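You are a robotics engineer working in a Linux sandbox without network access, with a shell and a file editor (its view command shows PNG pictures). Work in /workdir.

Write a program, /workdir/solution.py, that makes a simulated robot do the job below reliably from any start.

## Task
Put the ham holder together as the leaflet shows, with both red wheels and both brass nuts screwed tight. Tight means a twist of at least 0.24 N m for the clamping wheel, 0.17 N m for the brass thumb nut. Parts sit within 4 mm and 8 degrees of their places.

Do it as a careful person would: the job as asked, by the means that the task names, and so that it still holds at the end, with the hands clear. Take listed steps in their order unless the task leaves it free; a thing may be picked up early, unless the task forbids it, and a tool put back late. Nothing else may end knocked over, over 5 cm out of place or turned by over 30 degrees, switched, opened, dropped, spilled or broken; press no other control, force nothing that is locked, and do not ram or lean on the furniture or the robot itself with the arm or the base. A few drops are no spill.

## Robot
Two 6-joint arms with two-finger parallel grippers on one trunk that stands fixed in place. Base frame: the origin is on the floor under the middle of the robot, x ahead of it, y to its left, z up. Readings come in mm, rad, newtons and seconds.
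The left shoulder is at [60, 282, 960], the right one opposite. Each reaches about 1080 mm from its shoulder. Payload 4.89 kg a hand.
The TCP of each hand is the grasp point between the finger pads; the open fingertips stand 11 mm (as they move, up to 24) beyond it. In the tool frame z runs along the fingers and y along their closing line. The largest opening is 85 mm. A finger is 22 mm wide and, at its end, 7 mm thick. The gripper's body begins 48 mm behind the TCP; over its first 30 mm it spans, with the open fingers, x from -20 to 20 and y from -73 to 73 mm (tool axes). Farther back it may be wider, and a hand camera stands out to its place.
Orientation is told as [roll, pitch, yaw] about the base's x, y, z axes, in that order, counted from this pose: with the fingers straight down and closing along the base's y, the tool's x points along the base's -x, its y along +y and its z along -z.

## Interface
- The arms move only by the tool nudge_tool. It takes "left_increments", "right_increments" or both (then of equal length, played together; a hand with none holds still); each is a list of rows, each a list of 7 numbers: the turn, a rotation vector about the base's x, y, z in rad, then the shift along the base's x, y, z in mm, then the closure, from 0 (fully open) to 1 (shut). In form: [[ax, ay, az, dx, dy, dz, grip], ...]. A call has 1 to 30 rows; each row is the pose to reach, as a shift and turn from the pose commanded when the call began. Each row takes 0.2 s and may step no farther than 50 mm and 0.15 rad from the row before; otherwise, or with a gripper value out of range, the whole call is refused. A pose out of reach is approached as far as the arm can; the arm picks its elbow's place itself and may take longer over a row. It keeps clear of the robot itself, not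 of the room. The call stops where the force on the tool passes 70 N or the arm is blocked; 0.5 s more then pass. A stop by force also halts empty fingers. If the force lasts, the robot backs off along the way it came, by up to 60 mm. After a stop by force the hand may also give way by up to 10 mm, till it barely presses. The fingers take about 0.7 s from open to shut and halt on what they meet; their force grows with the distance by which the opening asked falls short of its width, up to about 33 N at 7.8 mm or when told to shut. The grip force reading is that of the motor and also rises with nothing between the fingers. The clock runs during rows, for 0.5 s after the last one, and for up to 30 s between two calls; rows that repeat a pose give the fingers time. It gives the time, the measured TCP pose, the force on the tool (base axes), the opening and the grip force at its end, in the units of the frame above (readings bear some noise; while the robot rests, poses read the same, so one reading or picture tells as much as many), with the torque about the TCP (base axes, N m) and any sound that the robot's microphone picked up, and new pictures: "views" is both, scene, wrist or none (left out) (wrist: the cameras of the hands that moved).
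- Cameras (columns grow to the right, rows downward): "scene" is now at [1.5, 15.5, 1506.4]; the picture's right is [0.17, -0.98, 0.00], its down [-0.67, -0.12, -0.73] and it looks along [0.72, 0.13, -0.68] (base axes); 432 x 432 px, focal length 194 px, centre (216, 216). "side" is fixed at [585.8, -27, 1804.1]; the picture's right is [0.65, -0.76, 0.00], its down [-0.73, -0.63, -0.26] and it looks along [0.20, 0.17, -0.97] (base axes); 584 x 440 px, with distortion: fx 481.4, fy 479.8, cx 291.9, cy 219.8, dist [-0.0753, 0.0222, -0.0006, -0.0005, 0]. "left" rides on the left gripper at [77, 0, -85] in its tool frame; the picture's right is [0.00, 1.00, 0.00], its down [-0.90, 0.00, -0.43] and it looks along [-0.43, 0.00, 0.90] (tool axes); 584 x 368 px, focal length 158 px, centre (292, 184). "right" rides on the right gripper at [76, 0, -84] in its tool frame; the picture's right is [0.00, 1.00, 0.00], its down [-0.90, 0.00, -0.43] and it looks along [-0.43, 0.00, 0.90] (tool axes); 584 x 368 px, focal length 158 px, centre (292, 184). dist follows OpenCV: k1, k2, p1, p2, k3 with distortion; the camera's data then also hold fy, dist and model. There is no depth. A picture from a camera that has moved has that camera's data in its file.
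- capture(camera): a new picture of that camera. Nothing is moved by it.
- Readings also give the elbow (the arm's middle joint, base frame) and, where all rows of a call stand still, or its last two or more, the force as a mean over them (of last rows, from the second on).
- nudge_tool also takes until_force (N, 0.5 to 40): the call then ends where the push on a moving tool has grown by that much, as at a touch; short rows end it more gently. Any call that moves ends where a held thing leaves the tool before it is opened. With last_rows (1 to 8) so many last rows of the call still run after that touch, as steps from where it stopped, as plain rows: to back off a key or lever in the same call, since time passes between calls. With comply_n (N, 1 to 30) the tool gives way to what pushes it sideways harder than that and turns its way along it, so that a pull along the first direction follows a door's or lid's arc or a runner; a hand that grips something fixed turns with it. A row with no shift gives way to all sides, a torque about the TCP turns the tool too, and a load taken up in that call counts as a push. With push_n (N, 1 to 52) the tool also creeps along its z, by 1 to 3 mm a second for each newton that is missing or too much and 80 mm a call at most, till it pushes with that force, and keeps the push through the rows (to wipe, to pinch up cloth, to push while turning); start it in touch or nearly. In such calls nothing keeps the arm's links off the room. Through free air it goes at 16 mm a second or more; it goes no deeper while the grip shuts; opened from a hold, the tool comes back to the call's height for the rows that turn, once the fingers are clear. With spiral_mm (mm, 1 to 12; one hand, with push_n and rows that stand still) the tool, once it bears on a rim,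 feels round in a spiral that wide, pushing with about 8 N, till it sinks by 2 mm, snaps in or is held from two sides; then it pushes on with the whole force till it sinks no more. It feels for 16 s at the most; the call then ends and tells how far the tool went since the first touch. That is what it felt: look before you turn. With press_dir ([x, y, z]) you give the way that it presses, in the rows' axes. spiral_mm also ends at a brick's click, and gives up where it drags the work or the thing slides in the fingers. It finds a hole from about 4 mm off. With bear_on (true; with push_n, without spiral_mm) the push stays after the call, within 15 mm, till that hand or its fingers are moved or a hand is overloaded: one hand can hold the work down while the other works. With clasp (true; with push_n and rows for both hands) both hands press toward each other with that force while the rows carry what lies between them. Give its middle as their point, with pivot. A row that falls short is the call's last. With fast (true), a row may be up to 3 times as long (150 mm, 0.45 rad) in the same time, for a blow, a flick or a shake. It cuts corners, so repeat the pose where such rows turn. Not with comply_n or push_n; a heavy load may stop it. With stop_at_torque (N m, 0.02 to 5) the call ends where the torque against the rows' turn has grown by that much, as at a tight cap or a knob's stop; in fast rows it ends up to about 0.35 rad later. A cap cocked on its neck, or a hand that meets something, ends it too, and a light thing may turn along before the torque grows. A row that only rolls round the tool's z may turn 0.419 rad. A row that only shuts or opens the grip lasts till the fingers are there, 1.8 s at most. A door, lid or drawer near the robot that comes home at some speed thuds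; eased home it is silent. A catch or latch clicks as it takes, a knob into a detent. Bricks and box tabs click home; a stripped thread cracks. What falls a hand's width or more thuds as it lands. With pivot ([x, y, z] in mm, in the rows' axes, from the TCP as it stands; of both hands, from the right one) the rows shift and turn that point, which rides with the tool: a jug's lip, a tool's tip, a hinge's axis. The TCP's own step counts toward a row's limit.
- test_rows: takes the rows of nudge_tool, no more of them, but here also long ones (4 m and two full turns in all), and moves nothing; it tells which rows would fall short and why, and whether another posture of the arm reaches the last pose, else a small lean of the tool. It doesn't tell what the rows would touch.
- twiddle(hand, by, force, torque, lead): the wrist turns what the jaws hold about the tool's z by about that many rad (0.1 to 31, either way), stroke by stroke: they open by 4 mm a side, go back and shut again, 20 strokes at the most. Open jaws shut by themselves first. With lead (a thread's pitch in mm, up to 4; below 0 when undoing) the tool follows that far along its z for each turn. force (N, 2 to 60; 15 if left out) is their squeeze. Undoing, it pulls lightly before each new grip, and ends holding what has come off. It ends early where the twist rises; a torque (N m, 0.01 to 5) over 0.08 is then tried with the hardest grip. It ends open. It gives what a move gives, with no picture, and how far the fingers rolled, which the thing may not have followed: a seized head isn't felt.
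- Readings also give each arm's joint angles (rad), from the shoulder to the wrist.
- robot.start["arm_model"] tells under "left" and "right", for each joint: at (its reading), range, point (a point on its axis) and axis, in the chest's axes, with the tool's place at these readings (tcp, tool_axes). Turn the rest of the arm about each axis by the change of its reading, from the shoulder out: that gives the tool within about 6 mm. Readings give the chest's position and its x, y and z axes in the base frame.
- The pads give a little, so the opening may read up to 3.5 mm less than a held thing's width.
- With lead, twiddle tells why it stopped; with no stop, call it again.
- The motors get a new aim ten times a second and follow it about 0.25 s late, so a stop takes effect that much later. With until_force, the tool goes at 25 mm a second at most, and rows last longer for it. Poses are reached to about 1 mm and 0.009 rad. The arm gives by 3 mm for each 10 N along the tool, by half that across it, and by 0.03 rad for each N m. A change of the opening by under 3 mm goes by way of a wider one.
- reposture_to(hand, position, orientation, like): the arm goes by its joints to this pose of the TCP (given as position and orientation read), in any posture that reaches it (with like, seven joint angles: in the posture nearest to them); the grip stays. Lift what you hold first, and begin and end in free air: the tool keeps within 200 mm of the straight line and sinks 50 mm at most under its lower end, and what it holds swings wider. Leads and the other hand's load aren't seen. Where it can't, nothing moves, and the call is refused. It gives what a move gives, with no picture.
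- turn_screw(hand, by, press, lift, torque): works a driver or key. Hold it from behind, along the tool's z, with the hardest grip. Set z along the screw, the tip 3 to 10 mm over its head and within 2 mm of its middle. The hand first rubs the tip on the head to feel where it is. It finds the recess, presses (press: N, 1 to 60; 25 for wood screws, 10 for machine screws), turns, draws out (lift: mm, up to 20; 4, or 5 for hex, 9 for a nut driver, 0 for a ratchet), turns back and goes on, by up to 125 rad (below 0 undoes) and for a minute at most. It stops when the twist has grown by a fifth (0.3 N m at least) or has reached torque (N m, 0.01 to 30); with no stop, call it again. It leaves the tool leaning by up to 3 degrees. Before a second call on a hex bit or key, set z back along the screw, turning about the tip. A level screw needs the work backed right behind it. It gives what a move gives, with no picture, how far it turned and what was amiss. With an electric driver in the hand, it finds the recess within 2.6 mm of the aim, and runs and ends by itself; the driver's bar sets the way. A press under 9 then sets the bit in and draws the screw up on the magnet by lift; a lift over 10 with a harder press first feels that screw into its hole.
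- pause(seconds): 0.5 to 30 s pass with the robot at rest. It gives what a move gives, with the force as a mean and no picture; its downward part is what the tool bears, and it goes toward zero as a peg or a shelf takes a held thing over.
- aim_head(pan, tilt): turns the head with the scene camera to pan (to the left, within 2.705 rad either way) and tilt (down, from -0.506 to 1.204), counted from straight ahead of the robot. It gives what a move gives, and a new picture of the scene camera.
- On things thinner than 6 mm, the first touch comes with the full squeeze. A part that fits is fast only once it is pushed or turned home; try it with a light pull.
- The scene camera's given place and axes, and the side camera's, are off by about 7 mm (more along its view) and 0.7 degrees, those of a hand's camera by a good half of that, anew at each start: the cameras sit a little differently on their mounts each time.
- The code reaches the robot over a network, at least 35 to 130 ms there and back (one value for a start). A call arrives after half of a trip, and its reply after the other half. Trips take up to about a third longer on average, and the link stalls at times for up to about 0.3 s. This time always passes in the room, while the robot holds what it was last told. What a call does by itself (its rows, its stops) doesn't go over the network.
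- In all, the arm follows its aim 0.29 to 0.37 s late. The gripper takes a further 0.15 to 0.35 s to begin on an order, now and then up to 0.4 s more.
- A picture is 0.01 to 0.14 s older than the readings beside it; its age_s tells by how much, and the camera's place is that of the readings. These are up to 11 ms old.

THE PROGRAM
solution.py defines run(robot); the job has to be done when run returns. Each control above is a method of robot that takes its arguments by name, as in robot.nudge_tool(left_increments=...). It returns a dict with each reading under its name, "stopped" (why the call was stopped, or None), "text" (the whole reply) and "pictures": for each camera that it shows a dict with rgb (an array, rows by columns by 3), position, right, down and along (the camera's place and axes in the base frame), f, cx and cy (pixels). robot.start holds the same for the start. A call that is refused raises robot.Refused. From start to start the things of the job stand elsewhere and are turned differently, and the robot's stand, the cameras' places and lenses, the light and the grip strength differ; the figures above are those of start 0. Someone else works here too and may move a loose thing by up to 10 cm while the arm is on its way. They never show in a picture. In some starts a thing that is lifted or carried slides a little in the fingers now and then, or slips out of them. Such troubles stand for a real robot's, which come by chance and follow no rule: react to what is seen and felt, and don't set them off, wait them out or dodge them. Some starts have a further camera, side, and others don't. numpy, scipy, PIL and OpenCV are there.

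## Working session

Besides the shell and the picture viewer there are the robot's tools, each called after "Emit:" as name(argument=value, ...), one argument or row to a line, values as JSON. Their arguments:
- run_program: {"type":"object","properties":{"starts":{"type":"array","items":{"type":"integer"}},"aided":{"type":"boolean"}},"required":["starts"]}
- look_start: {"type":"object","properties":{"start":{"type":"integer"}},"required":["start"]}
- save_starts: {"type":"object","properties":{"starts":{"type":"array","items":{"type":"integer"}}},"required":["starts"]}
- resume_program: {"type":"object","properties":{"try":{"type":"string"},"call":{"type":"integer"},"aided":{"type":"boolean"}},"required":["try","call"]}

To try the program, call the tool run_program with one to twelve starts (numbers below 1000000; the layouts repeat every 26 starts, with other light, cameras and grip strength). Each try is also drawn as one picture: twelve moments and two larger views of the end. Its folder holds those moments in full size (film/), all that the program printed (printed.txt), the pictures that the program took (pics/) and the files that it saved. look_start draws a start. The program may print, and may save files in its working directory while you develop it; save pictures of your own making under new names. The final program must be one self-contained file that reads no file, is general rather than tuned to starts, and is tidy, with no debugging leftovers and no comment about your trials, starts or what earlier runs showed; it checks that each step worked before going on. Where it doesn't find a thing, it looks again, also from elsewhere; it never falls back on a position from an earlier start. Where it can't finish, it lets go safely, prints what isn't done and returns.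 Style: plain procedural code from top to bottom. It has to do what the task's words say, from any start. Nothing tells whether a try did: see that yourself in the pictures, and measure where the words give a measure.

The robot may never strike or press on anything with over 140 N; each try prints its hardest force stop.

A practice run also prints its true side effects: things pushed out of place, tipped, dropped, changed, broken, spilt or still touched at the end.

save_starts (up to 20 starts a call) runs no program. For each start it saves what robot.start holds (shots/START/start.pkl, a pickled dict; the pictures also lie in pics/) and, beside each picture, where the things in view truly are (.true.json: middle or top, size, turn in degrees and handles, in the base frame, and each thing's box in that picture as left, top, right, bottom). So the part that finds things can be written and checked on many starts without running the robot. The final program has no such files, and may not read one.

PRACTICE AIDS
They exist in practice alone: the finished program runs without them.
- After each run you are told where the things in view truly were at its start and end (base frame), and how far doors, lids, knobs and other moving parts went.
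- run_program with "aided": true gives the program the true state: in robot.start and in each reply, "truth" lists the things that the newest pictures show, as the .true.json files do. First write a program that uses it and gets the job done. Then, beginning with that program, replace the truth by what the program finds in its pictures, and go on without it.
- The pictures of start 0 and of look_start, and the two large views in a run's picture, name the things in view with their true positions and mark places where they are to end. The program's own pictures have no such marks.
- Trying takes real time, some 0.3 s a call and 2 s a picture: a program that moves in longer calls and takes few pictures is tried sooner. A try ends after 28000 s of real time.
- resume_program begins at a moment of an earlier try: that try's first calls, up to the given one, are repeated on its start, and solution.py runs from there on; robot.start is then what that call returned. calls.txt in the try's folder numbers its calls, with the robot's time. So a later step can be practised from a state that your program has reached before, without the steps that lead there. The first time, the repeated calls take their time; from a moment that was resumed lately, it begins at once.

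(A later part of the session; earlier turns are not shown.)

```bash
cd /workdir; cat src/g_run.py; cat x22.py
```

```text
# ---------------------------------------------------------------- looking round

SEARCH_ORDER = ("board", "dish", "holder", "arm", "post", "saddle", "cradle", "bar", "wheel 1", "wheel 2",
                "nut 1", "nut 2")
# Hand, x, y, yaw, roll and pitch. The slanted views tell the table's height from the cameras'.
LOOKOUTS = (("right", 760, -260, -0.8, -0.3, 0), ("right", 940, -130, 0, 0, -0.4), ("right", 780, -20, 0.9, 0.3, 0),
            ("left", 780, 120, -0.9, -0.3, 0), ("left", 930, 220, 0, 0, -0.4), ("left", 700, 300, 0.3, 0, 0.2),
            ("left", 930, 500, 0, 0, -0.4), ("left", 780, 620, 0.9, 0.3, 0))


def view_from(hand, H):
    """A view from the pose H, or from above it if there is no room."""
    park("right" if hand == "left" else "left")
    H = drawn_in(hand, H)
    while room(hand, H, FULL_GAP, obstacles()) < 25 and H[2, 3] < state["table"] + 330:
        H = drawn_in(hand, raised(H, 15) @ flat(-6, 0, 0))
    travel(hand, H, FULL_GAP)
    felt(hand)
    return look(hand)


def views_all_over():
    return [view_from(hand, pose((x, y, NOMINAL_TABLE + 220), (roll, pitch, 0)) @ flat(0, 0, 0, yaw))
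            for hand, x, y, yaw, roll, pitch in LOOKOUTS]


def views_over(point, height):
    """Two views from a height over a point of the table, by the nearer hand."""
    return [view_from("left" if point[1] > 0 else "right",
                      pose((point[0], point[1] + side * height / 4, state["table"] + height), (0, -0.2, 0))
                      @ flat(0, 0, 0, 1.0 * side)) for side in (1, -1)]


def survey():
    """Look over the whole table, find all parts and calibrate the hand cameras on them."""
    views = views_all_over()
    map_the_table(views)
    for name in SEARCH_ORDER:
        own = thing(name.split()[0], np.eye(4))
        own["T"] = candidates(own, views, flat(0, 0, state["table"]), 1)[0][1]
        things[name] = own
    calibrate(views, (8, 6, 4, 2.5, 1.5))
    for name in SEARCH_ORDER:
        quality, things[name]["T"] = locate(things[name], views, [flat(0, 0, state["table"])])
        things[name]["astray"] = quality < FOUND
        trace(name, quality, things[name]["T"][:2, 3])
    map_the_table(views)
    map_the_leaflet(views)
    things["dowel"] = thing("dowel", raised(things["holder"]["T"], DOWEL_IN_HOLDER))
    for yaw in (2.2, 0, -2.2):
        H = flat(*things["holder"]["T"][:2, 3], state["table"] + 105, yaw) @ pose((40, 0, 0), (0, -0.2, 0))
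        if room("left", H, FULL_GAP, obstacles()) > 25:
            views.append(view_from("left", H))
    calibrate(views, (4, 2.5, 1.5, 1.5))
    things["dowel"]["T"] = raised(things["holder"]["T"], DOWEL_IN_HOLDER)
    things["board"]["fitted"] = True
    trace("calibrated", state["table"], state["correction"]["left"][:3, 3], np.degrees(turn_of(state["correction"]["left"])))


def find_again(own, needed=True):
    """Look for a thing round where it was, then all over the table. One that may have toppled gets a close look.

    One that isn't needed yet and can't be found is left till its turn comes.
    """
    for views in (lambda: views_over(own["T"][:3, 3], 190), views_all_over):
        own["astray"] = True
        review(views())
        if own["tried"] and own["glimpse"] is not None:
            own["astray"] = True
            review(views_over(middle_of(dict(own, T=own["glimpse"])), 60 + 0.6 * SHAPES[own["kind"]]["radius"]))
        if not own["astray"]:
            return
    own["astray"] = needed
    if needed:
        raise Trouble(f"the {own['kind']} is nowhere to be seen")


# ---------------------------------------------------------------- the job

def bring_within_reach(own, job):
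    """Move a part on the table till the left hand can take it for fitting; returns that grasp and its turn."""
    for _ in range(6):
        if on_broad_face(own):
            tip_up(own)
            find_again(own)
            continue
        plan = plan_fitting(own, own["T"], job)
        if plan:
            park("right")
            return plan
        hand, chosen, T = plan_shift(own, job)
        trace(" shift", hand, own["T"][:2, 3], T[:2, 3], np.degrees([tilt_of(chosen["take"]), chosen["twist"]]))
        park("right" if hand == "left" else "left")
        if abs(chosen["twist"]) > 0.35:
            draw_nearer(hand, own, chosen)
            find_again(own)
        else:
            pick_up(hand, own, chosen)
            view = put_down(own, T)
            if pitch_of(own["kind"], own["taken_at"]):
                find_again(own)
            else:
                confirm(own, view)
    raise Trouble("it cannot be brought within reach")


def inspect_pins(job, yaw):
    """With the hand still empty, find from close by where the pins for a part stand."""
    tops = raised(place_of(job), job["entry"])
    view = view_from("left", flat(*moved(tops, [0, 0, 45]), yaw))
    refit_assembly(view, tops)
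    if job["on"] != "board":
        T0 = things[job["on"]]["T"]  # dev
        fit([things[job["on"]]], [view], PLAY, spans=(3, 2.5, 1.5, 1.5))
        trace("  play", (things[job["on"]]["T"] - T0)[:2, 3], np.degrees(yaw_of(things[job["on"]]["T"] @ inv(T0))), np.degrees(yaw_of(things[job["on"]]["T"] @ inv(things["board"]["T"]))))


def fit_part(job):
    """Fetch a part, or take it again if it is on its pins, put it in its place and see that it is there."""
    own = things[job["name"]]
    if "job" in own and in_line(own, job):
        park("right")
        own["T"] = own["T"] @ flat(0, 0, 0, whole_periods(own))
        pick_up("left", own, own["fitting_grasp"])
    else:
        chosen, turn = bring_within_reach(own, job)
        if job["name"] in ("post", "dowel", "saddle") or "job" in own:
            inspect_pins(job, yaw_of(place_of(job) @ flat(0, 0, 0, turn) @ chosen["hold"]))
        pick_up("left", own, chosen)
        own.update(job=job, turn=turn, fitting_grasp=chosen, to_turn=None)
        enter(own, job)
    slide_down(own, job)
    view = screw_down(own, job) if job["pitch"] else let_go(own)
    own["T"] = goal_of(own)
    refit_assembly(view, own["T"])
    goal = goal_of(own)
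    quality, T = locate_near(own, [view], goal, PLAY)
    trace("  placed", quality, (T - goal)[:3, 3], np.degrees(yaw_of(T @ inv(goal))), colour_share(own, [view]))
    least = 0.25 if job["name"] == "dowel" else 0.45      # wood on wood shows weak edges
    if quality < least or length((T - goal)[:3, 3]) > 3.5 or abs(yaw_of(T @ inv(goal))) > 0.12:
        raise Trouble("it is not in its place")
    own["fitted"] = True


def free_the_hands(job):
    """Set down what a hand still holds, open the fingers and lift them clear."""
    for hand in HANDS:
        own = load_of(hand)
        if own and on_pins(own, job):
            move(hand, drawn_in(hand, raised(hand_pose(hand), job["entry"] + 8 - height_of(own, job))),
                 step=2, until_force=12)
        if own and (on_pins(own, job) or length((own["T"] - own["taken_at"])[:3, 3]) < 3):
            let_go(own)
        elif own:
            put_down(own, plan_put_down(own))
        elif reading(hand, "position")[2] < state["table"] + 260:
            if state["grip"][hand] == 1:
                set_opening(hand, reading(hand, "finger_gap") + 12)
            move(hand, drawn_in(hand, hand_pose(hand) @ flat(0, 0, 40)), step=8, until_force=10)


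def do_step(job):
    """Work at a step of the leaflet till it is done; after a trouble, free the hands and look again."""
    own, troubled = things[job["name"]], False
    for _ in range(8):
        if state["knocks"] > 2:
            raise Trouble("the arms keep running into something")
        trace(job["name"])
        try:
            if troubled:
                free_the_hands(job)
                own["astray"] = True
            for other in things.values():
                if other["astray"]:
                    find_again(other, needed=other is own or other["fitted"])
            if job["name"] == "wheel 1":
                slide_board()
            return fit_part(job)
        except Trouble as trouble:
            print(f"{job['name']}: {trouble}")
            trace(f"TROUBLE {job['name']}: {trouble}")
            troubled = True
    raise Trouble(f"the {job['name']} could not be fitted")


def begin(robot):
    state.update(robot=robot, readings=dict(robot.start), grip={hand: 0.0 for hand in HANDS}, blue={}, knocks=0,
                 table=NOMINAL_TABLE, correction={hand: np.eye(4) for hand in HANDS}, leaflet=np.zeros((0, 3)))
    state["mount"] = {hand: inv(hand_pose(hand)) @ camera_pose(robot.start["pictures"][hand]) for hand in HANDS}
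    things.clear()


def withdraw(job):
    """Let go of whatever is held and take both hands clear of the work."""
    for _ in range(3):
        try:
            free_the_hands(job)
            for hand in HANDS:
                park(hand)
            return
        except Trouble as trouble:
            print(f"clearing the hands: {trouble}")


def run(robot):
    begin(robot)
    job = STEPS[0]
    try:
        survey()
        checkpoint('0')  # dev
        for job in STEPS:
            do_step(job)
            checkpoint(str(1 + [j["name"] for j in STEPS].index(job["name"])))  # dev
    except Exception as trouble:
        print(f"Giving up: {trouble}.")
        trace(__import__("traceback").format_exc())
    withdraw(job)
    left_over = [job["name"] for job in STEPS if job["name"] not in things or not things[job["name"]]["fitted"]]
    print(f"Not done: {', '.join(left_over)}." if left_over else "The ham holder is put together.")
import os,re
VAR={8:'plain',10:'plain',22:'plain',9:'plain',16:'cradle',18:'wheel'}
POS={0: [548.7, 287.3, 1034.4, 535.3, -166.1, 1092.1], 1: [539.5, 264.4, 1011.8, 623.6, -194.3, 1020.2], 2: [566.5, 380.8, 1072.5, 547.4, -120.6, 1005.2], 3: [637.8, 279.5, 1020.7, 542.5, -141.1, 1078.7], 4: [627.7, 426.9, 1005.5, 621.2, -219.6, 1085.3], 5: [559.0, 262.0, 988.6, 636.1, -176.0, 1005.5], 6: [652.0, 418.1, 1088.5, 632.5, -220.1, 1033.7], 7: [534.5, 293.9, 1016.0, 545.0, -131.1, 1092.9], 8: [644.9, 393.7, 998.7, 529.2, -184.0, 1077.4], 9: [502.2, 248.9, 1024.9, 666.1, -254.0, 1057.6], 10: [613.0, 337.2, 1089.5, 549.1, -112.3, 1061.4], 11: [531.5, 377.8, 1034.4, 542.9, -140.1, 1041.8], 12: [573.9, 379.1, 1012.7, 679.1, -262.6, 1052.2], 13: [506.4, 240.3, 1067.3, 541.7, -143.9, 1087.3], 14: [609.8, 312.4, 1051.2, 544.9, -131.3, 1016.8], 15: [585.9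, 382.9, 1043.0, 650.2, -236.4, 1056.0], 16: [615.3, 288.0, 996.5, 520.4, -207.9, 1062.8], 17: [678.0, 361.3, 1086.9, 696.4, -263.5, 999.8], 18: [584.2, 324.2, 1000.6, 546.2, -126.2, 1058.6], 19: [621.2, 354.0, 1053.7, 550.0, -107.4, 1085.7], 20: [664.9, 344.9, 1044.2, 530.0, -182.1, 1064.2], 21: [586.8, 445.2, 1055.1, 554.8, -81.0, 1066.0], 22: [666.5, 318.8, 1052.0, 541.9, -143.1, 1043.5], 23: [715.4, 329.3, 1001.0, 620.0, -200.0, 1054.9], 24: [614.7, 312.7, 1073.5, 526.0, -192.9, 1087.7], 25: [531.7, 290.3, 1057.8, 674.6, -143.5, 1001.6]}
def which(robot): return min(POS,key=lambda s:length(np.r_[robot.start['left_position'],robot.start['right_position']]-POS[s]))
def truth():
    tr=state['robot'].r.capture(camera='left')['truth'];DEV['n']+=1
    return {KIND[t['name']][:2]:(t['yaw'],t['tilt'],t['foot_top_z'][0]) for t in tr if t['name'] in('ham holder board',) or t['name'] in('clamping wheel','ham cradle','fat dish') and t['centre'][2]>765}
def steps(n,by,limit=9):
    out=[]
    for k in range(n):
        r=command("nudge_tool",left_increments=[[0,0,by,0,0,0,1.0]])
        out.append(r['left_torque'][2])
        if r.get('sound'): print(r['sound'])
        if out[-1]>limit or wrist_roll()<-3: break
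    print('  ',by,len(out),''.join(str(min(9,int(abs(x)*10+.5))) for x in out),'Fz',reading('left','ft_force')[2],truth().get('wh'),flush=True)
    return len(out)*by,out[-1]
def regrip(own,job):
    chosen, lead = own["grasp"], job["pitch"] / (2 * np.pi)
    state["grip"]["left"] = 1 - chosen["opening"] / FULL_GAP
    roll_hand(ROLL_LIMIT - wrist_roll())
    here = hand_pose("left")
    error = moved(place_of(job), [0, 0, max(0, own["to_turn"] * lead) + chosen["hold"][2, 3]]) - here[:3, 3]
    lean = turn_of(flat(0, 0, 0, yaw_of(here)) @ inv(here))
    command("nudge_tool", left_increments=[[*lean.tolist(), *error.tolist(), state["grip"]["left"]]])
    state["grip"]["left"]=1.0

_cmd=command
def command(control,**a):
    if _time.time()-DEV['t0']>800: print('time cap');raise SystemExit
    return _cmd(control,**a)
def dish_test(tag):
    own=things['dish'];own['tried']=[]
    chosen=usable_grasps('left',own,own['T'],DISH_GRASPS,obstacles(own))[0][1]
    H=own['T']@chosen['take']
    travel('left',H@chosen['back'],chosen['opening']);a=truth();move('left',H,step=8,until_force=5);g=set_opening('left',0)
    H=hand_pose('left');C=pose(own['T'][:3,3])
    s=move('left',*[C@flat(0,0,0,k*0.03)@inv(C)@H for k in range(1,6)],step=3,until_force=12)
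    f=reading('left','ft_force');set_opening('left',chosen['opening']);move('left',hand_pose('left')@chosen['back'],step=15);b=truth()
    print(tag,'gap',g,'stop',bool(s),f,{k:(a[k][0],b[k][0]) for k in a if k in b},flush=True)
def back_to(H,chosen):
    travel('left',H@chosen['back'],chosen['opening']);move('left',H,step=10);home_in('left',H);set_opening('left',0)
def screw(own,job):
    v=DEV['v'];own.update(hand=None,to_turn=12*np.pi);chosen=own['grasp']
    while own['to_turn']>1.6:
        regrip(own,job);b=wrist_roll();by=min(ROLL_LIMIT+b,own['to_turn']-1.5)
        roll_hand(-by,by*0.2);own['to_turn']-=b-wrist_roll()
    own['T']=goal_of(own)
    regrip(own,job);roll_hand(-0.75,0,0.2);checkpoint('w');print('call',DEV['n'],truth())
    if v=='wheel':
        command("nudge_tool",left_increments=[[0,0,0,0,0,-k,1.0] for k in (2,4,6,8,10,10)]);print('  Fz',reading('left','ft_force')[2])
    out=[];high=0
    for k in range(90):
        t=command("nudge_tool",left_increments=[[0,0,-0.03,0,0,0,1.0]])['left_torque'][2]
        out.append(f" {t:.2f}@{truth()['wh'][0]:.0f} " if t>0.11 or high else '.');high=t>0.11
        if t>0.45: break
    print(''.join(out),reading('left','ft_force')[2],flush=True)
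    felt('left');set_opening('left',chosen['opening']);H=hand_pose('left');move('left',H@chosen['back'],step=15);checkpoint('t')
    dish_test('caught')
    back_to(H,chosen)
    print(' back',truth()['wh'][0],*[command("nudge_tool",left_increments=[[0,0,0.008,0,0,0,1.0]])['left_torque'][2] for k in range(10)],truth()['wh'][0])
    roll_hand(0.4,0,0.1);set_opening('left',chosen['opening']);move('left',hand_pose('left')@chosen['back'],step=15)
    dish_test('undone')
def screw_down(own,job):
    try: screw(own,job)
    except Exception as e: print('ERR',repr(e))
    raise SystemExit
def slide_board(): pass
def run(robot):
    v=DEV['v']=VAR[which(robot)];print('VARIANT',v)
    begin(Spy(robot))
    try:
        survey();do_step(STEPS[0]);do_step(STEPS[1])
        if v=='cradle':
            for y in (-24,24):
                H=things['board']['T']@flat(BOSS_X,y,31+24,ACROSS)
                travel('left',raised(H,35),0);set_opening('left',0);move('left',raised(H,-2),step=3,until_force=4)
                command("nudge_tool",left_increments=[[0,0,0,0,0,0,1.0]]*10,push_n=45);print('  pressed',reading('left','ft_force'),state['readings'].get('sound'))
                move('left',raised(H,35),step=10)
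        do_step(STEPS[2])
    except SystemExit: pass
```

```bash
cd /workdir; cat src/a_models.py; cat src/d_motion.py
```

```text
"""Put the ham holder together as its leaflet shows.

The hand cameras are calibrated on the parts themselves, and every part is located by fitting
its edge model to the pictures: on the table, in the fingers and again once it is in place.
The left hand does the fitting with its fingers upright. The board is slid to where that hand
reaches all of it, and parts that lie out of its reach are first brought nearer.

Lengths are in mm, angles in rad, poses are 4 x 4 matrices in the base frame.
"""
from functools import lru_cache
from itertools import product

import cv2
import numpy as np
from scipy.fft import irfft2, rfft2
from scipy.ndimage import distance_transform_edt
from scipy.spatial import ConvexHull, cKDTree
from scipy.spatial.transform import Rotation


# ---------------------------------------------------------------- geometry

def pose(xyz=(0, 0, 0), turn=(0, 0, 0)):
    T = np.eye(4)
    T[:3, :3] = Rotation.from_rotvec(turn).as_matrix()
    T[:3, 3] = xyz
    return T


def flat(x, y, z, yaw=0.0):
    return pose((x, y, z), (0, 0, yaw))


def moved(T, points):
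    return np.asarray(points, float) @ T[:3, :3].T + T[:3, 3]


def inv(T):
    return np.linalg.inv(T)


def yaw_of(T):
    return np.arctan2(T[1, 0] - T[0, 1], T[0, 0] + T[1, 1])


def tilt_of(T):
    return np.arccos(np.clip(T[2, 2], -1, 1))


def heading_of(T):
    """The yaw of a part's y axis, which stays level as the part is tipped."""
    return np.arctan2(-T[0, 1], T[1, 1])


def slid(rest, T):
    """The pose rest, shifted and turned on the level so as to come nearest to T."""
    return flat(T[0, 3], T[1, 3], rest[2, 3], yaw_of(T @ inv(rest))) @ pose(-rest[:3, 3]) @ rest


def turn_of(T):
    return Rotation.from_matrix(T[:3, :3]).as_rotvec()


def wrap(angle, period=2 * np.pi):
    return (angle + period / 2) % period - period / 2


def length(v):
    return np.linalg.norm(v, axis=-1)


def unit(v):
    return v / (length(v)[..., None] + 1e-12)


# ---------------------------------------------------------------- shapes of the parts

def box(x0, x1, y0, y1, z0, z1):
    return np.array([(x, y, z) for x in (x0, x1) for y in (y0, y1) for z in (z0, z1)], float)


def ring(r, z, x=0.0, y=0.0, n=24):
    a = np.arange(n) * 2 * np.pi / n
    return np.c_[x + r * np.cos(a), y + r * np.sin(a), np.full(n, float(z))]


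def peg(r, z0, z1, x=0.0, y=0.0, chamfer=0.0, n=24):
    rings = [ring(r, z0, x, y, n), ring(r, z1 - chamfer, x, y, n), ring(r - chamfer, z1, x, y, n)]
    return np.vstack(rings)


def mirrored(half_width, corners):
    """A (y, z) profile drawn out along x, and its mirror image."""
    return [np.array([(x, side * y, z) for x in (-half_width, half_width) for y, z in corners], float)
            for side in (1, -1)]


def planes_of(points):
    return np.unique(ConvexHull(points).equations.round(6), axis=0)


def depth_in(planes, points):
    """How far points lie inside a convex solid; below 0 they are outside."""
    return -(points @ planes[:, :3].T + planes[:, 3]).max(1)


def hull_edges(points, spacing):
    """Samples along a convex solid's edges: place, tangent, both face normals, spacing."""
    hull = ConvexHull(points)
    rows = []
    for i, (corners, others) in enumerate(zip(hull.simplices, hull.neighbors)):
        for k, j in enumerate(others):
            a, b = hull.equations[i, :3], hull.equations[j, :3]
            if i < j and a @ b < 0.9999:
                p, q = points[np.delete(corners, k)]
                n = max(1, int(length(q - p) / spacing))
                rows += [[*(p + (q - p) * (m + 0.5) / n), *unit(q - p), *a, *b, length(q - p) / n]
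                         for m in range(n)]
    return np.array(rows)


def hull_skin(points, spacing):
    """Evenly strewn samples of a convex solid's surface: place and normal."""
    hull = ConvexHull(points)
    a, b, c = points[hull.simplices].transpose(1, 0, 2)
    area = np.cumsum(length(np.cross(b - a, c - a)) / 2)
    k = np.arange(max(12, int(area[-1] / spacing ** 2))) + 0.5
    face = np.searchsorted(area, k / len(k) * area[-1])
    u, v = np.sqrt(k * 0.7549 % 1)[:, None], (k * 0.5698 % 1)[:, None]
    return np.c_[a[face] * (1 - u) + b[face] * u * (1 - v) + c[face] * u * v, hull.equations[face, :3]]


def shape(colour, pieces, studs=(), rims=(), period=2 * np.pi, spacing=2.0, hollow=False):
    """The model of a part, from convex pieces, studs on them and the rims (r, z, x, y) of holes.

    period is the turn about its upright axis after which it looks the same. A hollow part is open
    within its last rim.
    """
    solids = [*pieces, *studs]
    planes = [planes_of(s) for s in solids]
    edges, skin = [], []
    for i, solid in enumerate(solids):
        e = hull_edges(solid, spacing if i < len(pieces) else 2.0)
        s = hull_skin(solid, 1.5 * spacing if i < len(pieces) else 4.0)
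        for other in planes[:i] + planes[i + 1:]:
            e = e[depth_in(other, e[:, :3]) < -0.01]
            s = s[depth_in(other, s[:, :3]) < -0.01]
        edges.append(e)
        skin.append(s)
    for r, z, x, y in rims:
        n = int(max(12, np.pi * r))
        up = np.tile([0.0, 0.0, 1.0 if z > 0 else -1.0], (n, 1))
        tangent = np.cross(up, ring(1, 0, n=n))
        edges.append(np.c_[ring(r, z, x, y, n), tangent, up, 0 * up, np.full(n, 2 * np.pi * r / n)])
    corners = np.vstack(solids)
    cloud = np.vstack([corners] + [s[:, :3] for s in skin])
    if hollow:
        cloud[length(cloud[:, :2]) < rims[-1][0], 2] = 0
    return dict(colour=colour, period=period, planes=planes, solids=solids, hollow=hollow, edges=np.vstack(edges),
                skin=np.vstack(skin[:len(pieces)]), cloud=cloud, corners=corners[ConvexHull(corners).vertices],
                radius=length(corners[:, :2]).max(), height=corners[:, 2].max())


# Each part has its origin in its underside; on the board, all x axes point to the rod's end.
BOARD_TOP, BOSS_X, STUD_TOP, POST_X, ROD_TOP = 24.0, -115.0, 45.0, 140.0, 169.0
HOLE_X, ARM_STUD_X, ARM_STUD_Y, ARM_STUD_TOP = 25.0, -50.0, 60.0, 64.0
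DOWEL_IN_HOLDER, ROUND, ACROSS = 4.0, 1e-6, np.pi / 2
HOLES = {**dict.fromkeys(("post", "arm"), ((-HOLE_X, 0, 0), (HOLE_X, 0, 0))),
         **dict.fromkeys(("saddle", "bar"), ((0, -ARM_STUD_Y, 0), (0, ARM_STUD_Y, 0)))}

SHAPES = {
    "board": shape(
        "wood", [np.vstack([box(-200 + i, 200 - i, -75 + i, 75 - i, 4.3 + z, BOARD_TOP - z)
                            for i, z in ((0, 3), (0.88, 0.88), (3, 0))])],
        studs=[box(BOSS_X - 9.8, BOSS_X + 9.8, -9.8, 9.8, BOARD_TOP, 29.5),
               peg(3.9, 29.5, STUD_TOP, BOSS_X, chamfer=0.7, n=16),
               peg(6, BOARD_TOP, 38, POST_X - HOLE_X, chamfer=1, n=16),
               peg(4, BOARD_TOP, ROD_TOP, POST_X + HOLE_X, chamfer=0.7, n=16)], spacing=4.0),
    "dish": shape("grey", [np.vstack([ring(58, 0, n=64), ring(66, 17, n=64)])],
                  rims=[(15, 3, 0, 0), (62.5, 17, 0, 0)], period=ROUND, spacing=3.0, hollow=True),
    "cradle": shape(
        "black", [*mirrored(20, [(10.9, 0), (10.9, 4), (42, 0), (42, 4)]),
                  *mirrored(20, [(42, 0), (42, 4), (76, 42), (76, 46)]),
                  box(10.9, 20, -10.9, 10.9, 0, 4), box(-20, -10.9, -10.9, 10.9, 0, 4)], period=np.pi),
    "wheel": shape("red", [peg(17, 6.7, 20, n=48), peg(13.6, 0, 6.7, n=36)], rims=[(4.45, 20, 0, 0)], period=ROUND),
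    "nut": shape("brass", [peg(12.1, 5.3, 16, n=36), peg(8.6, 0, 5.3)], rims=[(3.4, 16, 0, 0)], period=ROUND),
    "holder": shape("white", [box(-20, 20, -20, 20, 0, 20)], period=np.pi / 2),
    "dowel": shape("wood", [np.vstack([ring(4.5, 0), peg(6, 1.5, 32, chamfer=1.5)])], period=ROUND, spacing=1.5),
    "post": shape("wood", [box(-45, 45, -20, 20, 0, 110)], spacing=2.5,
                  rims=[(r, z, x, 0) for z in (0, 110) for r, x in ((6.4, -HOLE_X), (4.65, HOLE_X))]),
    "arm": shape(
        "brown", [box(-34, 45, -20, 20, 0, 20), box(-66, -34, -75, 75, 0, 20)],
        studs=[peg(2.9, 20, ARM_STUD_TOP, ARM_STUD_X, y, chamfer=0.5, n=12) for y in (-ARM_STUD_Y, ARM_STUD_Y)],
        rims=[(6.35, 20, -HOLE_X, 0), (4.6, 20, HOLE_X, 0)]),
    "saddle": shape("wood", mirrored(14, [(0, 0), (0, 10), (36, 26), (75, 26), (75, 0)]),
                    rims=[(3.55, 26, 0, -ARM_STUD_Y), (3.55, 26, 0, ARM_STUD_Y)], period=np.pi),
    "bar": shape(
        "black", [box(-14, 14, -16, 16, 16, 21), *mirrored(14, [(16, 16), (16, 21), (36, 0), (36, 5)]),
                  *mirrored(14, [(36, 0), (36, 5), (75, 0), (75, 5)])],
        rims=[(3.6, 5, 0, -ARM_STUD_Y), (3.6, 5, 0, ARM_STUD_Y)], period=np.pi),
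}


def is_small(own):
    return SHAPES[own["kind"]]["radius"] < 25


def middle_of(own):
    return moved(own["T"], [0, 0, SHAPES[own["kind"]]["height"] / 2])


def tip_reach(gap):
    """How far the fingertips stand beyond the TCP."""
    return float(np.interp(gap, [0, 12, 25, 38.5, 51.4, 68.2, 85.3], [24, 24.4, 24, 22.8, 20.8, 16.8, 11.2]))


def finger_solids(gap):
    """Convex solids that hold the fingers, their links and the gripper's front: what its camera sees of it.

    The hand's frame lies in the TCP, with z up along the gripper, y along the closing line
    and the camera toward -x.
    """
    tip, g, crank = -tip_reach(gap), gap / 2, 0.8 * (1 - gap / 85) - 0.12
    y, z = 30.6 + 32 * np.cos(crank), 83.5 - 32 * np.sin(crank)
    knuckle = box(-20, 20, g - 3, g + 31, tip + 52, tip + 62)
    finger = [np.vstack([box(-11, 11, g, g + 7.5, tip, tip + 38), box(-8, 8, g, g + 14, tip + 18, tip + 38)]),
              np.vstack([box(-14, 14, g, g + 22, tip + 38, tip + 42), knuckle]),
              np.vstack([knuckle, box(-20, 20, 14, 48, 52, 95)]),
              np.vstack([box(-13, 13, g + 20, g + 31, tip + 50, tip + 62), box(-13, 13, 30, y + 9, z - 8, z + 9)])]
    return [*finger, *(s * (1, -1, 1) for s in finger), box(-20, 20, -30, 30, 48, 95)]


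@lru_cache(maxsize=None)
def hand_model(gap):
    """The fingers with the gripper's body, the box on its back, the camera and the wrist."""
    solids = [*finger_solids(gap), peg(41, 88, 150, n=12), box(0, 56, -22, 22, 72, 122),
              box(-102, 0, -24, 24, 68, 128), peg(48, 150, 290, n=12)]
    return dict(planes=[planes_of(s) for s in solids], corners=np.vstack(solids))


# ---------------------------------------------------------------- the arms

class Trouble(Exception):
    """A step went wrong; the message says how."""


SIDE = {"left": 1, "right": -1}
SHOULDER = {hand: np.array([60.0, 420.0 * side, 960.0]) for hand, side in SIDE.items()}
ARM_SPAN, WRIST_OFFSET, WRIST_LINK, HAND_LENGTH, FULL_GAP = 817.0, 133.0, 100.0, 242.0, 85.3
STEEPEST = 1.1      # the hand is never tilted further from upright


def reading(hand, name):
    return np.array(state["readings"][f"{hand}_{name}"], float)


def hand_pose(hand):
    T = pose(reading(hand, "position"))
    T[:3, :3] = Rotation.from_euler("xyz", reading(hand, "orientation")).as_matrix()
    return T


def load_of(hand):
    return next((own for own in things.values() if own["hand"] == hand), None)


def command(control, **arguments):
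    try:
        reply = getattr(state["robot"], control)(**arguments)
    except state["robot"].Refused as refusal:
        raise Trouble(f"the robot refused a move: {refusal}") from None
    state["readings"].update(reply)
    why = reply["stopped"] or ""
    state["knocks"] += "passed its limit" in why or "blocked" in why
    for own in things.values():
        if own["hand"]:
            own["T"] = hand_pose(own["hand"]) @ own["in_hand"]
            if "left the tool" in why or reading(own["hand"], "finger_gap") < own["gap"] - 4:
                own.update(hand=None, astray=True, T=flat(*own["T"][:2, 3], state["table"], heading_of(own["T"])))
                raise Trouble("it has slipped out of the fingers")
    return reply


def felt(hand):
    """The force and torque on a hand at rest."""
    command("pause", seconds=0.5)
    return np.r_[reading(hand, "ft_force"), reading(hand, "torque")]


def look(hand):
    picture = state["robot"].capture(camera=hand)["pictures"][hand]
    return make_view(hand, picture, float(reading(hand, "finger_gap")))


def raised(T, height):
    return pose((0, 0, height)) @ T


def way(corners, step):
    """Poses along a path. The yaw is never taken the short way round, where the wrist has its stop."""
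    coordinates = [np.r_[T[:3, 3], turn_of(flat(0, 0, 0, -yaw_of(T)) @ T)[:2], yaw_of(T)] for T in corners]
    poses = []
    for a, b in zip(coordinates, coordinates[1:]):
        n = int(max(length(b[:3] - a[:3]) / step, length(b[3:] - a[3:]) / 0.125)) + 1
        poses += [flat(*c[:3], c[5]) @ pose(turn=(c[3], c[4], 0)) for c in np.linspace(a, b, n + 1)[1:]]
    return poses


def follow(hand, poses, **options):
    """Take a hand through poses; returns why it stopped, or None."""
    while poses:
        here, batch, poses = hand_pose(hand), poses[:28], poses[28:]
        if length(batch[0][:3, 3] - here[:3, 3]) > 49 or length(turn_of(batch[0] @ inv(here))) > 0.148:
            return "it fell short"
        rows = [[*turn_of(T @ inv(here)).tolist(), *(T - here)[:3, 3].tolist(), state["grip"][hand]]
                for T in batch]
        stopped = command("nudge_tool", **{f"{hand}_increments": rows}, **options)["stopped"]
        if stopped:
            return stopped
    return None


def move(hand, *corners, step=40, **options):
    """Move a hand along straight lines."""
    return follow(hand, way([hand_pose(hand), *corners], step), **options)


def set_opening(hand, opening):
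    """Open or shut the fingers; returns the gap they come to."""
    state["grip"][hand] = float(np.clip(1 - opening / FULL_GAP, 0, 1))
    command("nudge_tool", **{f"{hand}_increments": [[0.0] * 6 + [state["grip"][hand]]] * 2})
    return float(reading(hand, "finger_gap"))


def home_in(hand, goal, tolerance=0.55):
    """Correct the hand till it, or the underside of what it holds, stands at goal.

    The arm moves in steps of about a millimetre and half a degree, which sets the tolerance.
    """
    load = load_of(hand)
    point = load["in_hand"][:3, 3] if load else np.zeros(3)
    for _ in range(5):
        here = hand_pose(hand)
        error = moved(goal, point) - moved(here, point)
        if abs(turn_of(goal @ inv(here))).max() > 0.007:
            move(hand, goal, step=10)
        elif abs(error * (1, 1, 0.6)).max() > tolerance:
            move(hand, pose(error) @ here, step=10)
        else:
            return


# ---------------------------------------------------------------- reach and room

def arm_at(hand, H):
    """For a pose of the hand: the joints from wrist to shoulder, the reach to spare and the wrist's roll."""
    shoulder, wrist = SHOULDER[hand], moved(H, [0, 0, HAND_LENGTH])
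    x, y, _ = wrist - shoulder
    heading = np.arctan2(y, x) + SIDE[hand] * np.arcsin(min(1, WRIST_OFFSET / np.hypot(x, y)))
    across = np.array([-np.sin(heading), np.cos(heading), 0])
    link = unit(np.cross(across, H[:3, 2]))
    housing = wrist - WRIST_LINK * link
    forearm = housing + SIDE[hand] * WRIST_OFFSET * across
    roll = np.arctan2(-H[:3, 1] @ link, H[:3, 0] @ link)
    return [wrist, housing, forearm, shoulder], ARM_SPAN - length(forearm - shoulder), roll


def spare_reach(hand, H):
    """How much farther the arm could stretch at this pose; below 0 it is not to be used."""
    (_, housing, forearm, _), spare, roll = arm_at(hand, H)
    wound_up = abs(roll) > 2.9 or abs(yaw_of(H)) > 3.08 or abs(roll - yaw_of(H)) > 2
    near_singular = tilt_of(H) > STEEPEST or abs(unit(forearm - housing) @ H[:3, 2]) > 0.83
    return -100.0 if wound_up or near_singular else spare - 4


def spare_upright(x, y, z):
    """The same for the left hand, upright, at many points at once."""
    shoulder = SHOULDER["left"]
    level = np.sqrt(ARM_SPAN ** 2 - (z + HAND_LENGTH - shoulder[2]) ** 2)
    return np.hypot(level + WRIST_LINK, WRIST_OFFSET) - np.hypot(x - shoulder[0], y - shoulder[1]) - 4


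def drawn_in(hand, H):
    """The pose, drawn toward the shoulder as far as is needed to reach it."""
    for _ in range(3):
        joints, spare, _ = arm_at(hand, H)
        if spare >= 6:
            break
        H = pose(unit((joints[3] - joints[2]) * (1, 1, 0)) * (6 - spare)) @ H
    return H


def obstacles(*without):
    return np.vstack([cloud_of_things(*without), state["leaflet"]])


def lowest_of(T, model):
    return moved(T, model["corners"])[:, 2].min()


def distance_to(T, model, cloud, limit=30.0):
    """The distance from a model at pose T to a cloud of points, up to limit."""
    local = moved(inv(T), cloud[cloud[:, 2] > lowest_of(T, model) - limit])
    near = ((local > model["corners"].min(0) - limit) & (local < model["corners"].max(0) + limit)).all(1)
    if not near.any():
        return limit
    return min(limit, *(-depth_in(planes, local[near]).max() for planes in model["planes"]))


def room(hand, H, gap, cloud):
    """The least distance from the hand and its arm to a cloud of points; below 0 they meet."""
    model = hand_model(round(gap))
    if lowest_of(H, model) < state["table"] - 1:
        return -1.0
    least = distance_to(H, model, cloud)
    joints = arm_at(hand, H)[0]
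    for a, b in zip(joints, joints[1:]):
        lowest = min(a[2], b[2]) - 55
        high = cloud[cloud[:, 2] > lowest - 30] - a
        share = np.clip(high @ (b - a) / length(b - a) ** 2, 0, 1)
        least = min(least, lowest - state["table"], length(high - share[:, None] * (b - a)).min(initial=99) - 55)
    return least


def free_way(hand, goal, gap):
    """The corners of the lowest way to goal that keeps clear of everything: out, up, across and down."""
    load, cloud, start = load_of(hand), obstacles(), hand_pose(hand)

    def room_at(H):
        if not load:
            return room(hand, H, gap, cloud)
        T, model = H @ load["in_hand"], SHAPES[load["kind"]]
        return min(room(hand, H, gap, cloud), distance_to(T, model, cloud), lowest_of(T, model) - state["table"])

    def clear(a, b, least):
        return all(room_at(drawn_in(hand, H)) > least for H in way([a, b], 12))

    tight = min(3, room_at(start) - 1.5, room_at(goal) - 1.5)
    exits = [start, start @ flat(0, 0, 45)] + [pose(step) @ start for r in (25, 50, 90) for step in ring(r, 8, n=8)]
    for out in exits:
        if out is not start and not clear(start, out, tight):
            continue
        for margin, rise in product((20 if load else 22, 6), range(0, 300, 9)):
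            z = max(out[2, 3], goal[2, 3]) + rise
            up, across = (raised(T, z - T[2, 3]) for T in (out, goal))
            if room_at(drawn_in(hand, up)) > margin and clear(across, up, margin) and clear(out, up, tight) \
                    and clear(across, goal, tight):
                corners = [start, out, up, across, goal]
                return [b for a, b in zip(corners, corners[1:]) if abs(a - b).max() > 1e-3]
    raise Trouble("there is no free way for the hand")


def travel(hand, goal, opening=None):
    """Take a hand to goal, or as near to it as the arm reaches."""
    corners = free_way(hand, goal, max(float(reading(hand, "finger_gap")), opening or 0))
    if opening is not None:
        state["grip"][hand] = 1 - opening / FULL_GAP
    poses = [drawn_in(hand, H) for H in way([hand_pose(hand), *corners], 30 if load_of(hand) else 40)]
    stopped = move(hand, *poses, step=48)
    if stopped or length((hand_pose(hand) - drawn_in(hand, goal))[:3, 3]) > 15:
        raise Trouble(f"the {hand} hand did not get through")


def park(hand):
    place = flat(500, 560 * SIDE[hand], state["table"] + 280)
    if length((hand_pose(hand) - place)[:3, 3]) > 20:
        travel(hand, place)
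```

```bash
cd /workdir; ls runs | tail -12; for d in runs/064*; do echo $d; cat $d/printed.txt | cut -c1-400; done 2>/dev/null | head -90; ls runs/064*|head -30; cat hook.py xc.py; grep -n "DISH_GRASPS" -A3 src/e_grasps.py | head -40
```

```text
063_start21
063_start22
063_start4
063_start5
063_start8
063_start9
064_start10
064_start16
064_start18
064_start22
064_start8
064_start9
runs/064_start10
VARIANT plain
call 115 {'bo': (-95.0, 0, 740.0), 'di': (-123.0, 0, 764.0), 'cr': (-95.0, 0, 767.0), 'wh': (-37.0, 0, 771.0)}
............................. 0.82@-88  -0.2
caught gap 3.1 stop False [ 4.1 -1.5  0.9] {'bo': (-95.0, -95.0), 'di': (-123.0, -113.0), 'cr': (-95.0, -90.0), 'wh': (-88.0, -88.0)}
 back -88.0 -0.15 -0.32 -0.34 -0.33 -0.35 -0.35 -0.34 -0.36 -0.38 -0.32 -85.0
undone gap 4.9 stop False [ 0.3 -0.2 -0.3] {'bo': (-95.0, -95.0), 'di': (-113.0, -105.0), 'cr': (-90.0, -91.0), 'wh': (-62.0, -62.0)}
runs/064_start16
VARIANT cradle
  pressed [-11.3   0.8  44.9] None
  pressed [-13.3   0.8  44.9] None
call 123 {'bo': (-89.0, 0, 740.0), 'di': (-115.0, 0, 764.0), 'cr': (-89.0, 0, 767.0), 'wh': (-53.0, 0, 771.0)}
............... 0.22@-80  0.24@-81  0.24@-83  0.06@-84 ..................................................... 0.24@-175  0.13@-175  0.08@-175  0.33@-175  0.44@-175  0.64@-175  -0.2
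caught gap 3.2 stop False [ 1.3 -0.3  2.5] {'bo': (-89.0, -89.0), 'di': (-115.0, -106.0), 'cr': (-89.0, -84.0), 'wh': (-175.0, -174.0)}
 back -175.0 0.01 -0.23 -0.32 -0.25 -0.35 -0.24 -0.34 -0.32 -0.33 -0.4 -171.0
undone gap 5.6 stop False [0.7 0.4 0.8] {'bo': (-89.0, -89.0), 'di': (-106.0, -98.0), 'cr': (-84.0, -84.0), 'wh': (-148.0, -148.0)}
runs/064_start18
VARIANT wheel
call 112 {'bo': (-78.0, 0, 740.0), 'di': (-109.0, 0, 764.0), 'cr': (-78.0, 0, 767.0), 'wh': (-44.0, 0, 771.0)}
  Fz 18.1
.................... 0.24@-77  0.29@-79  0.33@-80  0.04@-82 .................................................. 0.60@-167  17.1
caught gap 3.9 stop False [-1.4 -0.6  3.5] {'bo': (-78.0, -78.0), 'di': (-109.0, -99.0), 'cr': (-78.0, -74.0), 'wh': (-167.0, -167.0)}
 back -167.0 -0.28 -0.33 -0.38 -0.31 -0.29 -0.29 -0.34 -0.36 -0.31 -0.36 -164.0
undone gap 4.6 stop False [-0.6 -2.2 -0.5] {'bo': (-78.0, -78.0), 'di': (-99.0, -93.0), 'cr': (-74.0, -74.0), 'wh': (-140.0, -140.0)}
runs/064_start22
VARIANT plain
call 115 {'bo': (-83.0, 0, 740.0), 'di': (-68.0, 0, 764.0), 'cr': (-83.0, 0, 767.0), 'wh': (-11.0, 0, 771.0)}
........................................ 0.19@-81  0.76@-81  0.7
ERR IndexError('list index out of range')
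runs/064_start8
VARIANT plain
cradle: it has slipped out of the fingers
cradle: it has slipped out of the fingers
call 159 {'bo': (-96.0, 0, 740.0), 'di': (-74.0, 0, 764.0), 'cr': (84.0, 0, 767.0), 'wh': (-89.0, 0, 771.0)}
.................................................... 0.60@-179  -1.7
caught gap 3.4 stop False [1.1 1.6 0.9] {'bo': (-96.0, -96.0), 'di': (-74.0, -68.0), 'cr': (84.0, 89.0), 'wh': (-179.0, -179.0)}
 back -179.0 -0.01 -0.26 -0.35 -0.35 -0.38 -0.32 -0.31 -0.35 -0.26 -0.34 -176.0
undone gap 5.3 stop False [ 2.9 -2.2  0.2] {'bo': (-96.0, -96.0), 'di': (-68.0, -60.0), 'cr': (89.0, 89.0), 'wh': (-152.0, -152.0)}
runs/064_start9
VARIANT plain
cradle: it has slipped out of the fingers
call 158 {'bo': (-90.0, 0, 740.0), 'di': (-108.0, 0, 764.0), 'cr': (-90.0, 0, 767.0), 'wh': (-73.0, 0, 771.0)}
............ 0.17@-95  0.11@-97  0.16@-99  0.18@-100  0.17@-101  0.06@-104 ...................................... 0.40@-170  0.83@-170  -0.6
caught gap 5.1 stop False [ 1.6 -2.   0.4] {'bo': (-90.0, -90.0), 'di': (-108.0, -99.0), 'cr': (-90.0, -86.0), 'wh': (-170.0, -170.0)}
 back -170.0 0.1 -0.19 -0.03 -0.02 -0.04 -0.02 -0.05 -0.04 0.04 0.04 -166.0
undone gap 4.2 stop False [ 0.9 -0.8  2.7] {'bo': (-90.0, -90.0), 'di': (-99.0, -90.0), 'cr': (-86.0, -86.0), 'wh': (-143.0, -143.0)}
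runs/064_start10:
calls.log
calls.txt
cp_t.pkl
cp_w.pkl
film
film.png
pics
printed.txt
solution.py
trace.txt

runs/064_start16:
calls.log
calls.txt
cp_t.pkl
cp_w.pkl
film
film.png
pics
printed.txt
solution.py
trace.txt

runs/064_start18:
calls.log
calls.txt
cp_t.pkl
cp_w.pkl
film


# ================================================================ DEV ONLY
import sys, pickle, base64, zlib, time as _time
np.set_printoptions(suppress=True, precision=2, linewidth=170)
KIND={'ham holder board':'board','fat dish':'dish','ham cradle':'cradle','wooden post':'post','dowel':'dowel','cross arm':'arm','hoof saddle':'saddle','clamp bar':'bar','clamping wheel':'wheel','brass thumb nut':'nut','dowel holder':'holder'}
DEV=dict(n=0,views=[],truth=None,t0=_time.time())
def true_things(tr):
    out={}
    for t in tr:
        if t['name'] not in KIND: continue
        k=KIND[t['name']];n=k
        if k in('wheel','nut'): n=k+('2' if k+'1' in out else '1')
        T=flat(*t['centre'][:2],t['foot_top_z'][0],np.radians(t['yaw']))
        if k=='arm':T=T@flat(10.5,0,0)
        out[n]=thing(k,T)
    return out
def trace(*words):
    print(f"[{DEV['n']} t={state['readings']['time_s']:.0f} r={_time.time()-DEV['t0']:.0f}]",*[round(float(w),2) if isinstance(w,(float,np.floating)) else w for w in words],file=TRACE,flush=True)
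report=trace
LOG=open('calls.log','w');TRACE=open('trace.txt','w')
class Spy:
    def __init__(s,r): s.r=r; s.start=r.start; s.Refused=r.Refused
    def __getattr__(s,name):
        def f(**kw):
            DEV['n']+=1
            rep=getattr(s.r,name)(**kw)
            if rep.get('truth'): DEV['truth']=rep['truth']
            if name!='capture':
                h='right' if 'right_increments' in kw else 'left';rows=kw.get(h+'_increments',[[0]*7])
                LOG.write(f"{DEV['n']} {rep['time_s']:.1f} {name[:5]} {h[0]} n={len(rows)} {np.array(rows[-1])} {({k:v for k,v in kw.items() if 'increments' not in k})} -> {np.array(rep[h+'_position'])} {np.degrees(rep[h+'_orientation'])} F{np.array(rep[h+'_ft_force'])} T{np.array(rep[h+'_torque'])} gap {rep[h+'_finger_gap']} {rep[h+'_grip_force']} {(rep.get('stopped') or '')[:70]}\n");LOG.flush()
            if name=='capture':
                c=kw['camera'];p=dict(rep['pictures'][c]);rgb=p.pop('rgb')
                DEV['views'].append(dict(n=DEV['n'],cam=c,pic=p,png=cv2.imencode('.png',rgb)[1].tobytes(),gap=state['readings'].get(c+'_finger_gap'),things=pickle.dumps(things),cal=pickle.dumps((state.get('correction'),state.get('table'))),truth=rep.get('truth')))
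            elif (rep.get("stopped") and "as much as was asked" not in rep["stopped"] and "torque grew" not in rep["stopped"]) or name in('twiddle',) or "push_n" in kw:
                print('     >>',name,{k:v for k,v in kw.items() if 'increments' not in k},'|',(rep.get('stopped') or '').replace('the commanded pose now lies on the row\'s line, as far along as the tool got','')[:200],file=TRACE)
            if rep.get('sound'): print('     >> SOUND',DEV['n'],rep['sound'],file=TRACE)
            return rep
        return f
def checkpoint(tag):
    sys.stdout.flush()
    st={k:v for k,v in state.items() if k not in('robot','readings','views')}
    pickle.dump((st,things,DEV['n']),open(f'cp_{tag}.pkl','wb'));trace('CHECKPOINT',tag,DEV['n'])
def restore(robot,blob):
    st,th,n=pickle.loads(zlib.decompress(base64.b64decode(blob)));state.update(st);things.update(th);DEV['n']=n
    state['robot']=Spy(robot);state['readings']=dict(robot.start)
    if 'left_position' not in robot.start: state['readings'].update(robot.pause(seconds=0.5));DEV['n']+=1
def dump():
    pickle.dump((DEV['views'],state['mount']),open('views.pkl','wb'))
33:DISH_GRASPS = [grasp(59.8 * np.cos(a), 59.8 * np.sin(a), 8, a + side * ACROSS, 4, lean=side * 0.49, slack=4.5, back=35)
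34-               for a in np.arange(18) * np.pi / 9 for side in (1, -1)]
35-
36-# For putting a part in its place:
--
38:    "dish": DISH_GRASPS,
39-    "cradle": both_ways(0, 0, -0.3, ACROSS, 40, slack=7, back=35),
40-    "wheel": all_round(5, 34, slack=7, back=35),
41-    "nut": all_round(5, 24.2, slack=7, back=32),
--
51:    "dish": DISH_GRASPS,
52-    "cradle": both_ways(0, 0, -0.3, ACROSS, 40, slack=7, back=35)
53-    + [g for y in (-38, 38) for g in both_ways(0, y, 0.5, ACROSS, 40, TILTS, back=55, cost=15)],
54-    "wheel": all_round(4, 34, (0, 20, 40), slack=6),
```

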